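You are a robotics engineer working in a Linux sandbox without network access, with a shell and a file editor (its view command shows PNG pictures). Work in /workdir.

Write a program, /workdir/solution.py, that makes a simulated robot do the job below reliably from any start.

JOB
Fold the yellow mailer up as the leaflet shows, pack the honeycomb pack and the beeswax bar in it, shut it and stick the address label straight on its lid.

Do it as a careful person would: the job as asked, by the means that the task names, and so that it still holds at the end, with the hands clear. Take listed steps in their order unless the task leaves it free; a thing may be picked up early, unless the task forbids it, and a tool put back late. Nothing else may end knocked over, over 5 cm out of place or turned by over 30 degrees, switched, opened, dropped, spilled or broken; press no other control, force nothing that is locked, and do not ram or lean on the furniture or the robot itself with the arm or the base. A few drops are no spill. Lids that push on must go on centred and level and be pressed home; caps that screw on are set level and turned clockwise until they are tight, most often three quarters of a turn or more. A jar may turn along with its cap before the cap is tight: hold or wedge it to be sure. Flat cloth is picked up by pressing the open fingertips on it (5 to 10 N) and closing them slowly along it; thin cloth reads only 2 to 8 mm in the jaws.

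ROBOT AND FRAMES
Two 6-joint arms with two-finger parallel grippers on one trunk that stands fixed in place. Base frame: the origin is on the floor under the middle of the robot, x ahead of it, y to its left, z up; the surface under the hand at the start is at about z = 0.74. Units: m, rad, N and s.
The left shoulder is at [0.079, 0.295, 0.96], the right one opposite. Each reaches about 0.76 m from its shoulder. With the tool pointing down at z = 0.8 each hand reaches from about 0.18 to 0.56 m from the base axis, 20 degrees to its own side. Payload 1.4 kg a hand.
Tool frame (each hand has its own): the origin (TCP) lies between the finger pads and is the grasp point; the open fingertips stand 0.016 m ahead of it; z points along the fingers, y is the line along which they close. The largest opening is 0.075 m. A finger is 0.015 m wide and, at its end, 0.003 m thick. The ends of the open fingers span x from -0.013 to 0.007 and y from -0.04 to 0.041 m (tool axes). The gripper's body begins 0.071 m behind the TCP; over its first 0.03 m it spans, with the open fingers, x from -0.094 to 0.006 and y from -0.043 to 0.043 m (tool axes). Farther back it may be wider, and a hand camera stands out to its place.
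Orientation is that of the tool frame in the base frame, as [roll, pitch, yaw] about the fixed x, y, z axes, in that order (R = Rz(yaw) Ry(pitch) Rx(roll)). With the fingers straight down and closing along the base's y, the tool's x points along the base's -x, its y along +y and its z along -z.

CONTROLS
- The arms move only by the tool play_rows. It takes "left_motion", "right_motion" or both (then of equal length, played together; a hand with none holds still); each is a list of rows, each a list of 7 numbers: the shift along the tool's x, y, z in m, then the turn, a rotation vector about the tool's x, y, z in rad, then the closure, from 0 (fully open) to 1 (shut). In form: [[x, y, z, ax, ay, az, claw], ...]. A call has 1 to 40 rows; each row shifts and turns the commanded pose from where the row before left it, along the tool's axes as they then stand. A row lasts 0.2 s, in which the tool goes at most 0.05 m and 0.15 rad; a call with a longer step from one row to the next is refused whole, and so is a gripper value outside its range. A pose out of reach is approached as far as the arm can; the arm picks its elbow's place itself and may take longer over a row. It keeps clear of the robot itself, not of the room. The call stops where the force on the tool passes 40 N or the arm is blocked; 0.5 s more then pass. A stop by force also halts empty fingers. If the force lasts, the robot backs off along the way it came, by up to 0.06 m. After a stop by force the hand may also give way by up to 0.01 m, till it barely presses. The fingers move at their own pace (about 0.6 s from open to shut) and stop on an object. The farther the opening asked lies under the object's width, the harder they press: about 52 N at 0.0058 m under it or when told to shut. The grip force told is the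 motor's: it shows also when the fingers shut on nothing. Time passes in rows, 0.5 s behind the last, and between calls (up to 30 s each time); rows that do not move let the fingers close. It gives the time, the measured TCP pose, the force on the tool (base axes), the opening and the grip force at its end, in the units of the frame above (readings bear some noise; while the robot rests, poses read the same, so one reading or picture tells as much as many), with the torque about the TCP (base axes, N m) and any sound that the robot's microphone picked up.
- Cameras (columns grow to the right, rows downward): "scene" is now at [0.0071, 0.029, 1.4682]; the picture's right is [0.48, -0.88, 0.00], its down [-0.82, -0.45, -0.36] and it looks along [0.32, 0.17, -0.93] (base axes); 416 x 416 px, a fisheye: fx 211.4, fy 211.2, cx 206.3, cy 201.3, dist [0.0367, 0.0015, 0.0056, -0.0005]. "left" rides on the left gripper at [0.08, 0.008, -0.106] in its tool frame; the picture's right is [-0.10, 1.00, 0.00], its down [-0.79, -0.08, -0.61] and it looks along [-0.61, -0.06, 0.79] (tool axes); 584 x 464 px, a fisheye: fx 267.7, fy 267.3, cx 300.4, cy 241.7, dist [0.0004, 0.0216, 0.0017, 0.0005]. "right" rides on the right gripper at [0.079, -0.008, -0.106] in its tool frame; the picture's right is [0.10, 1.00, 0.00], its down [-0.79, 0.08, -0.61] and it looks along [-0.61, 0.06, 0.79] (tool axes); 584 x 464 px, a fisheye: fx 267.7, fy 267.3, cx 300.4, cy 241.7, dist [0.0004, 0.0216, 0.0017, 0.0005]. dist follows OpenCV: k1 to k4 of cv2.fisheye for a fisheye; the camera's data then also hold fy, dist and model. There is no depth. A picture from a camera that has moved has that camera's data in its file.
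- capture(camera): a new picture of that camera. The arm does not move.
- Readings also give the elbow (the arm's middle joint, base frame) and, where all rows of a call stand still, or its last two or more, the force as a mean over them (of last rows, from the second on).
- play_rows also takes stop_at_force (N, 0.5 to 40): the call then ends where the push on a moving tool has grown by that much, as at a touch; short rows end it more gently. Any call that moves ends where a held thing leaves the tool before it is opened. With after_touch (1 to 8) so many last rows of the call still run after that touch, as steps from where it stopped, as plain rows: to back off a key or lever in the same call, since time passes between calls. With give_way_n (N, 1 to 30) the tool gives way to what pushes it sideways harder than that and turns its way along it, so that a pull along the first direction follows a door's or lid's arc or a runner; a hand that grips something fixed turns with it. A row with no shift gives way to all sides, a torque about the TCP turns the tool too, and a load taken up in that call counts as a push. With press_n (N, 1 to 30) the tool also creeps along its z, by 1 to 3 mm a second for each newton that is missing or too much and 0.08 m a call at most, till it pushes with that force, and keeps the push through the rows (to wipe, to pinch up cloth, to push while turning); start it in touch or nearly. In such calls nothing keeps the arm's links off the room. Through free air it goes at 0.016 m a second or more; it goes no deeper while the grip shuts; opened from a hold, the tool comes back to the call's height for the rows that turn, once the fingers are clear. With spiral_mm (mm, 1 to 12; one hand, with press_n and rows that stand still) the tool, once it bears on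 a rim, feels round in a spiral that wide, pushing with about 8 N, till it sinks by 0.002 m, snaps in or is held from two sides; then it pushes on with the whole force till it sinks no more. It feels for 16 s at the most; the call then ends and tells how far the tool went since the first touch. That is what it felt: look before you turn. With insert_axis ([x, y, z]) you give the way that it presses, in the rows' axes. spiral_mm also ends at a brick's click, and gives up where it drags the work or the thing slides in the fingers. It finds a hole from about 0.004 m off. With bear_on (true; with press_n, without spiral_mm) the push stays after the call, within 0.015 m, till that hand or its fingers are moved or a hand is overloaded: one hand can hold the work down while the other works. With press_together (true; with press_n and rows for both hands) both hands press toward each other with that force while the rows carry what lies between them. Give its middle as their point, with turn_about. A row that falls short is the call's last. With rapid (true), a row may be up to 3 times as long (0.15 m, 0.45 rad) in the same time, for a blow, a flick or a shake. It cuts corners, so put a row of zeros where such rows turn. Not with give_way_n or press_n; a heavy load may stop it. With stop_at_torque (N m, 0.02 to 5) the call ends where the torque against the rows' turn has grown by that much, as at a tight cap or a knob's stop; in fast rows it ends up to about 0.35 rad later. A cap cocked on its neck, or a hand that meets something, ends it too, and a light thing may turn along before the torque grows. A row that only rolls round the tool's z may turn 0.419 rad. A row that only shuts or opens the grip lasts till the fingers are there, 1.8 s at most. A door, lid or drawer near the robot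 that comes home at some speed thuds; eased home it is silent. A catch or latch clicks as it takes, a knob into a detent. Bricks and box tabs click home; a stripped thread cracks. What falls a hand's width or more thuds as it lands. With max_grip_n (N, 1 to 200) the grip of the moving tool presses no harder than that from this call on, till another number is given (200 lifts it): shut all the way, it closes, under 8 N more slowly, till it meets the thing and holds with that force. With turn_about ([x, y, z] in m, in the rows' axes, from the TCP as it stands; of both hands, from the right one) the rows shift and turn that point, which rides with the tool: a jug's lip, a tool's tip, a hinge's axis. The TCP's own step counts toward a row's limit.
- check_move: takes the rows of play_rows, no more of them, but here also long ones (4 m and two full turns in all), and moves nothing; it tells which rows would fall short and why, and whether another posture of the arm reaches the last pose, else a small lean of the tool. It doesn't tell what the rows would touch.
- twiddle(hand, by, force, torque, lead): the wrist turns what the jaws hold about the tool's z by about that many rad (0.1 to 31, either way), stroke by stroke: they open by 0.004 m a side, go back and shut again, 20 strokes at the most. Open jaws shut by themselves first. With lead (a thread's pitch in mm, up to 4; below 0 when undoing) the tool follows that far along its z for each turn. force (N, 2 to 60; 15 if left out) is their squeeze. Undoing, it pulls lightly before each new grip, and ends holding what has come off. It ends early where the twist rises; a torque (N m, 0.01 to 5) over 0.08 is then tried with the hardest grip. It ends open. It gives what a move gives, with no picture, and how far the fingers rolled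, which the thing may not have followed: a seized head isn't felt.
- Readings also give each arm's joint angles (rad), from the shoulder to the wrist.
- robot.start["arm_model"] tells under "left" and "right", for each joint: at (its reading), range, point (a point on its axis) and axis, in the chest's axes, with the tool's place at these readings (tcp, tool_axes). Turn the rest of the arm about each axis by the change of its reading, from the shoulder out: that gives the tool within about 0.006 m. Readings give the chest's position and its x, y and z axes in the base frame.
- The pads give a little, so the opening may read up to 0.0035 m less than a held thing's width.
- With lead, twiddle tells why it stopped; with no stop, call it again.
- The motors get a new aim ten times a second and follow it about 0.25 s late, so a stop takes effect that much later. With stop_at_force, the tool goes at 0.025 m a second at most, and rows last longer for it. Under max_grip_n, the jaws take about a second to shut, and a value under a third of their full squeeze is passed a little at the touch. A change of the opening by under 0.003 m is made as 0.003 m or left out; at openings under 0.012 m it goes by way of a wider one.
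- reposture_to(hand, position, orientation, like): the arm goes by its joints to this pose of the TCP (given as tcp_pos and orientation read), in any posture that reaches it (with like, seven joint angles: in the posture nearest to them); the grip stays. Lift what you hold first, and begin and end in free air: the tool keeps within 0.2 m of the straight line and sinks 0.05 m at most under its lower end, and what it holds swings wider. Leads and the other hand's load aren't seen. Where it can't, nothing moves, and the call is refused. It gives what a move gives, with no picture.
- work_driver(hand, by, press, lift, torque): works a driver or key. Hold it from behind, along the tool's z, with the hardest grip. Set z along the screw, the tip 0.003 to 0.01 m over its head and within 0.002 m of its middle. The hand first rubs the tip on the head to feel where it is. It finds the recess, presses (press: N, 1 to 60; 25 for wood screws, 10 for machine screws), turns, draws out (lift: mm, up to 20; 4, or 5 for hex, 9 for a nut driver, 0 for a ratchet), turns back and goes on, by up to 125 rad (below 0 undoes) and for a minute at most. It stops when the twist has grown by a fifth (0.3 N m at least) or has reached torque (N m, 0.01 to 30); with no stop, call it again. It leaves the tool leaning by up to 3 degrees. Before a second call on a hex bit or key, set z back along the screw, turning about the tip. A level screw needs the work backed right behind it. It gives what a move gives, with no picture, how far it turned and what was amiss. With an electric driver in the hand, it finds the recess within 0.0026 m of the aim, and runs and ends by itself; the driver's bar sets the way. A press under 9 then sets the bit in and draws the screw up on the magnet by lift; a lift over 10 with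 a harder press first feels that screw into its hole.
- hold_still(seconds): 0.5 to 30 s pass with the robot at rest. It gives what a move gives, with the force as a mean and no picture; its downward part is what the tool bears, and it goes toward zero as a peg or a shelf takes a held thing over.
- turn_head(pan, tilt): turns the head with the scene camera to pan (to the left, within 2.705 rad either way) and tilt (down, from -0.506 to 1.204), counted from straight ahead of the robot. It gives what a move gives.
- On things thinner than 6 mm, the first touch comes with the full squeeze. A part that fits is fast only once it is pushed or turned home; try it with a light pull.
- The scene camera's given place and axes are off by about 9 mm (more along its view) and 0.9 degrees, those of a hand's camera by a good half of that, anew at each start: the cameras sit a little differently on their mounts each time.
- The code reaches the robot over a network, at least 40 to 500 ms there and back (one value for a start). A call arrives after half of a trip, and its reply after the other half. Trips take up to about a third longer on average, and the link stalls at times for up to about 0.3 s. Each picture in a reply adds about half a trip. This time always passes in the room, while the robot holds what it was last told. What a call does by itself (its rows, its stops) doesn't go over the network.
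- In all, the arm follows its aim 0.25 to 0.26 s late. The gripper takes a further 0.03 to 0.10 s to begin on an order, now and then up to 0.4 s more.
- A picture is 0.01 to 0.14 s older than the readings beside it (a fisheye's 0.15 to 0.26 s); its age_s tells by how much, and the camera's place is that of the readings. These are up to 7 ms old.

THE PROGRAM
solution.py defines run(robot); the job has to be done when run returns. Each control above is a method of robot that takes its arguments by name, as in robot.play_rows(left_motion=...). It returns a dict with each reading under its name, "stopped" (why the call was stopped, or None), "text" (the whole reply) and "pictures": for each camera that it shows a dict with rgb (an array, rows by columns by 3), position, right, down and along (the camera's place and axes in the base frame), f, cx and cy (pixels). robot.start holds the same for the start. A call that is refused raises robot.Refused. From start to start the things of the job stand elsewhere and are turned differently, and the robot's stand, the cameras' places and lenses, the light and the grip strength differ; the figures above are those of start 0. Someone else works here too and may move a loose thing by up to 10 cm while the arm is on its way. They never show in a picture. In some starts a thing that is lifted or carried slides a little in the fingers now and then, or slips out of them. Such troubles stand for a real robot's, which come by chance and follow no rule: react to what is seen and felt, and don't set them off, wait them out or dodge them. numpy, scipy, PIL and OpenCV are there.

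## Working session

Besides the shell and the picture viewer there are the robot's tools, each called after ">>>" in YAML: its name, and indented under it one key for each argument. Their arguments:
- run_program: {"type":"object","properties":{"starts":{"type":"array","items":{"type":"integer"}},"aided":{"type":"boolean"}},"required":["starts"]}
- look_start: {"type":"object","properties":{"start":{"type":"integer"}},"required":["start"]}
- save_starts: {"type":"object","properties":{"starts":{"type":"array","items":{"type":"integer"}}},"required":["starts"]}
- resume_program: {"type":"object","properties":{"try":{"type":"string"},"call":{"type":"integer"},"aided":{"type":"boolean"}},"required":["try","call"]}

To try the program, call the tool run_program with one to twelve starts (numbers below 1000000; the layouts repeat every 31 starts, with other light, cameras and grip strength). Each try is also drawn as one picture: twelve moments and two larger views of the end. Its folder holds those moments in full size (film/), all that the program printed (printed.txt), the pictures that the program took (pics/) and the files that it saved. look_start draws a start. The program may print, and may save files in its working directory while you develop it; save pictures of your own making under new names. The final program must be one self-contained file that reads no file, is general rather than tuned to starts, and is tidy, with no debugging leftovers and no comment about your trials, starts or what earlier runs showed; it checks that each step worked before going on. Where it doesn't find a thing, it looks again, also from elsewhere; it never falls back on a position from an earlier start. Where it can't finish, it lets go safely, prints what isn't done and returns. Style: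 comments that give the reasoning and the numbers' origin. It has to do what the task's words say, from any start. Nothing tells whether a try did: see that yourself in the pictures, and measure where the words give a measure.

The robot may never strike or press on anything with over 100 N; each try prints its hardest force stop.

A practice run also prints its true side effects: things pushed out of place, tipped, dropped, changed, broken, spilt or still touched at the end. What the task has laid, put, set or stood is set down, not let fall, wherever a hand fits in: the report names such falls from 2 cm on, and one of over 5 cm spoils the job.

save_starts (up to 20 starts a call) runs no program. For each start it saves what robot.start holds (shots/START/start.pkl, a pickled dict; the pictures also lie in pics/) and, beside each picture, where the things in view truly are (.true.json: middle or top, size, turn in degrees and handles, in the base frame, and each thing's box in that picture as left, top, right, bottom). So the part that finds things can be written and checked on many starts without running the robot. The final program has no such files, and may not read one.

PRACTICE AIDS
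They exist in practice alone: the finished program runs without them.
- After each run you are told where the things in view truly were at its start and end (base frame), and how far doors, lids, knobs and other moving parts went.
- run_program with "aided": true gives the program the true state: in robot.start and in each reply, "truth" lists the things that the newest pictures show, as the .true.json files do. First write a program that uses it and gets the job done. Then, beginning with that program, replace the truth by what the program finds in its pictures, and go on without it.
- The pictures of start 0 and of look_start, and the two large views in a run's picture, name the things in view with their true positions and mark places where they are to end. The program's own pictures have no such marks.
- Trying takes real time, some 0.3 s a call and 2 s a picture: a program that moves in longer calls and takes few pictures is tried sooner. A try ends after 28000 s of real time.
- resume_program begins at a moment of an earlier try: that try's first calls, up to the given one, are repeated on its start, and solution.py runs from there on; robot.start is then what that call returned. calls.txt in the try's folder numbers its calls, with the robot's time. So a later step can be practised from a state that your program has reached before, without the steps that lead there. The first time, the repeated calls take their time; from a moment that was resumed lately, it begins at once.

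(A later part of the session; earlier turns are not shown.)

View /tmp/ends091.png

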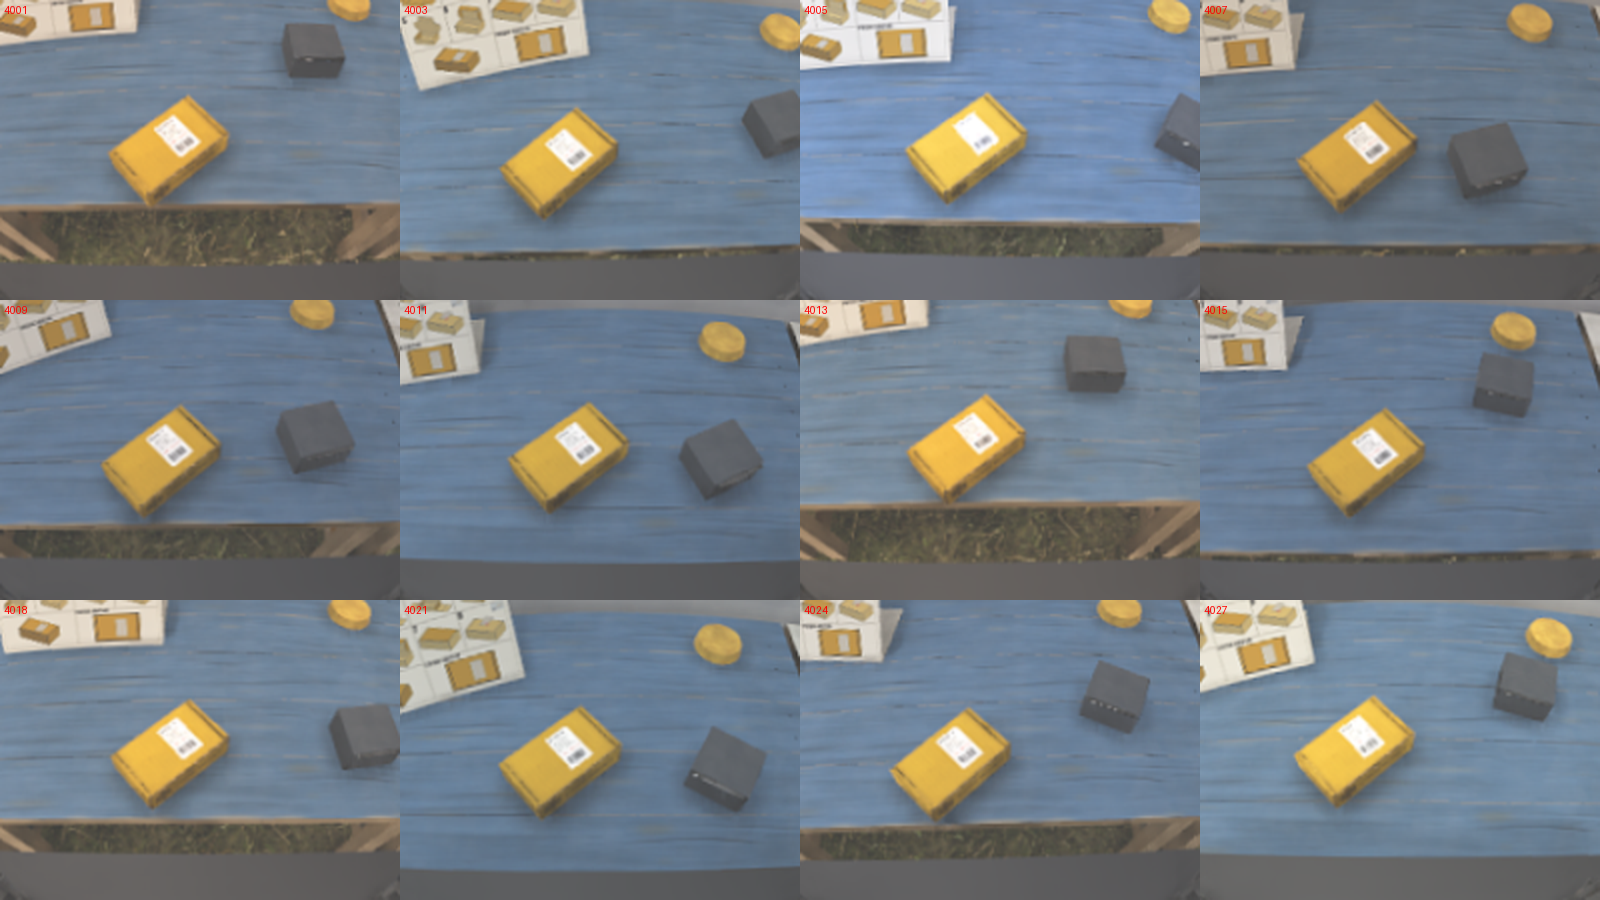

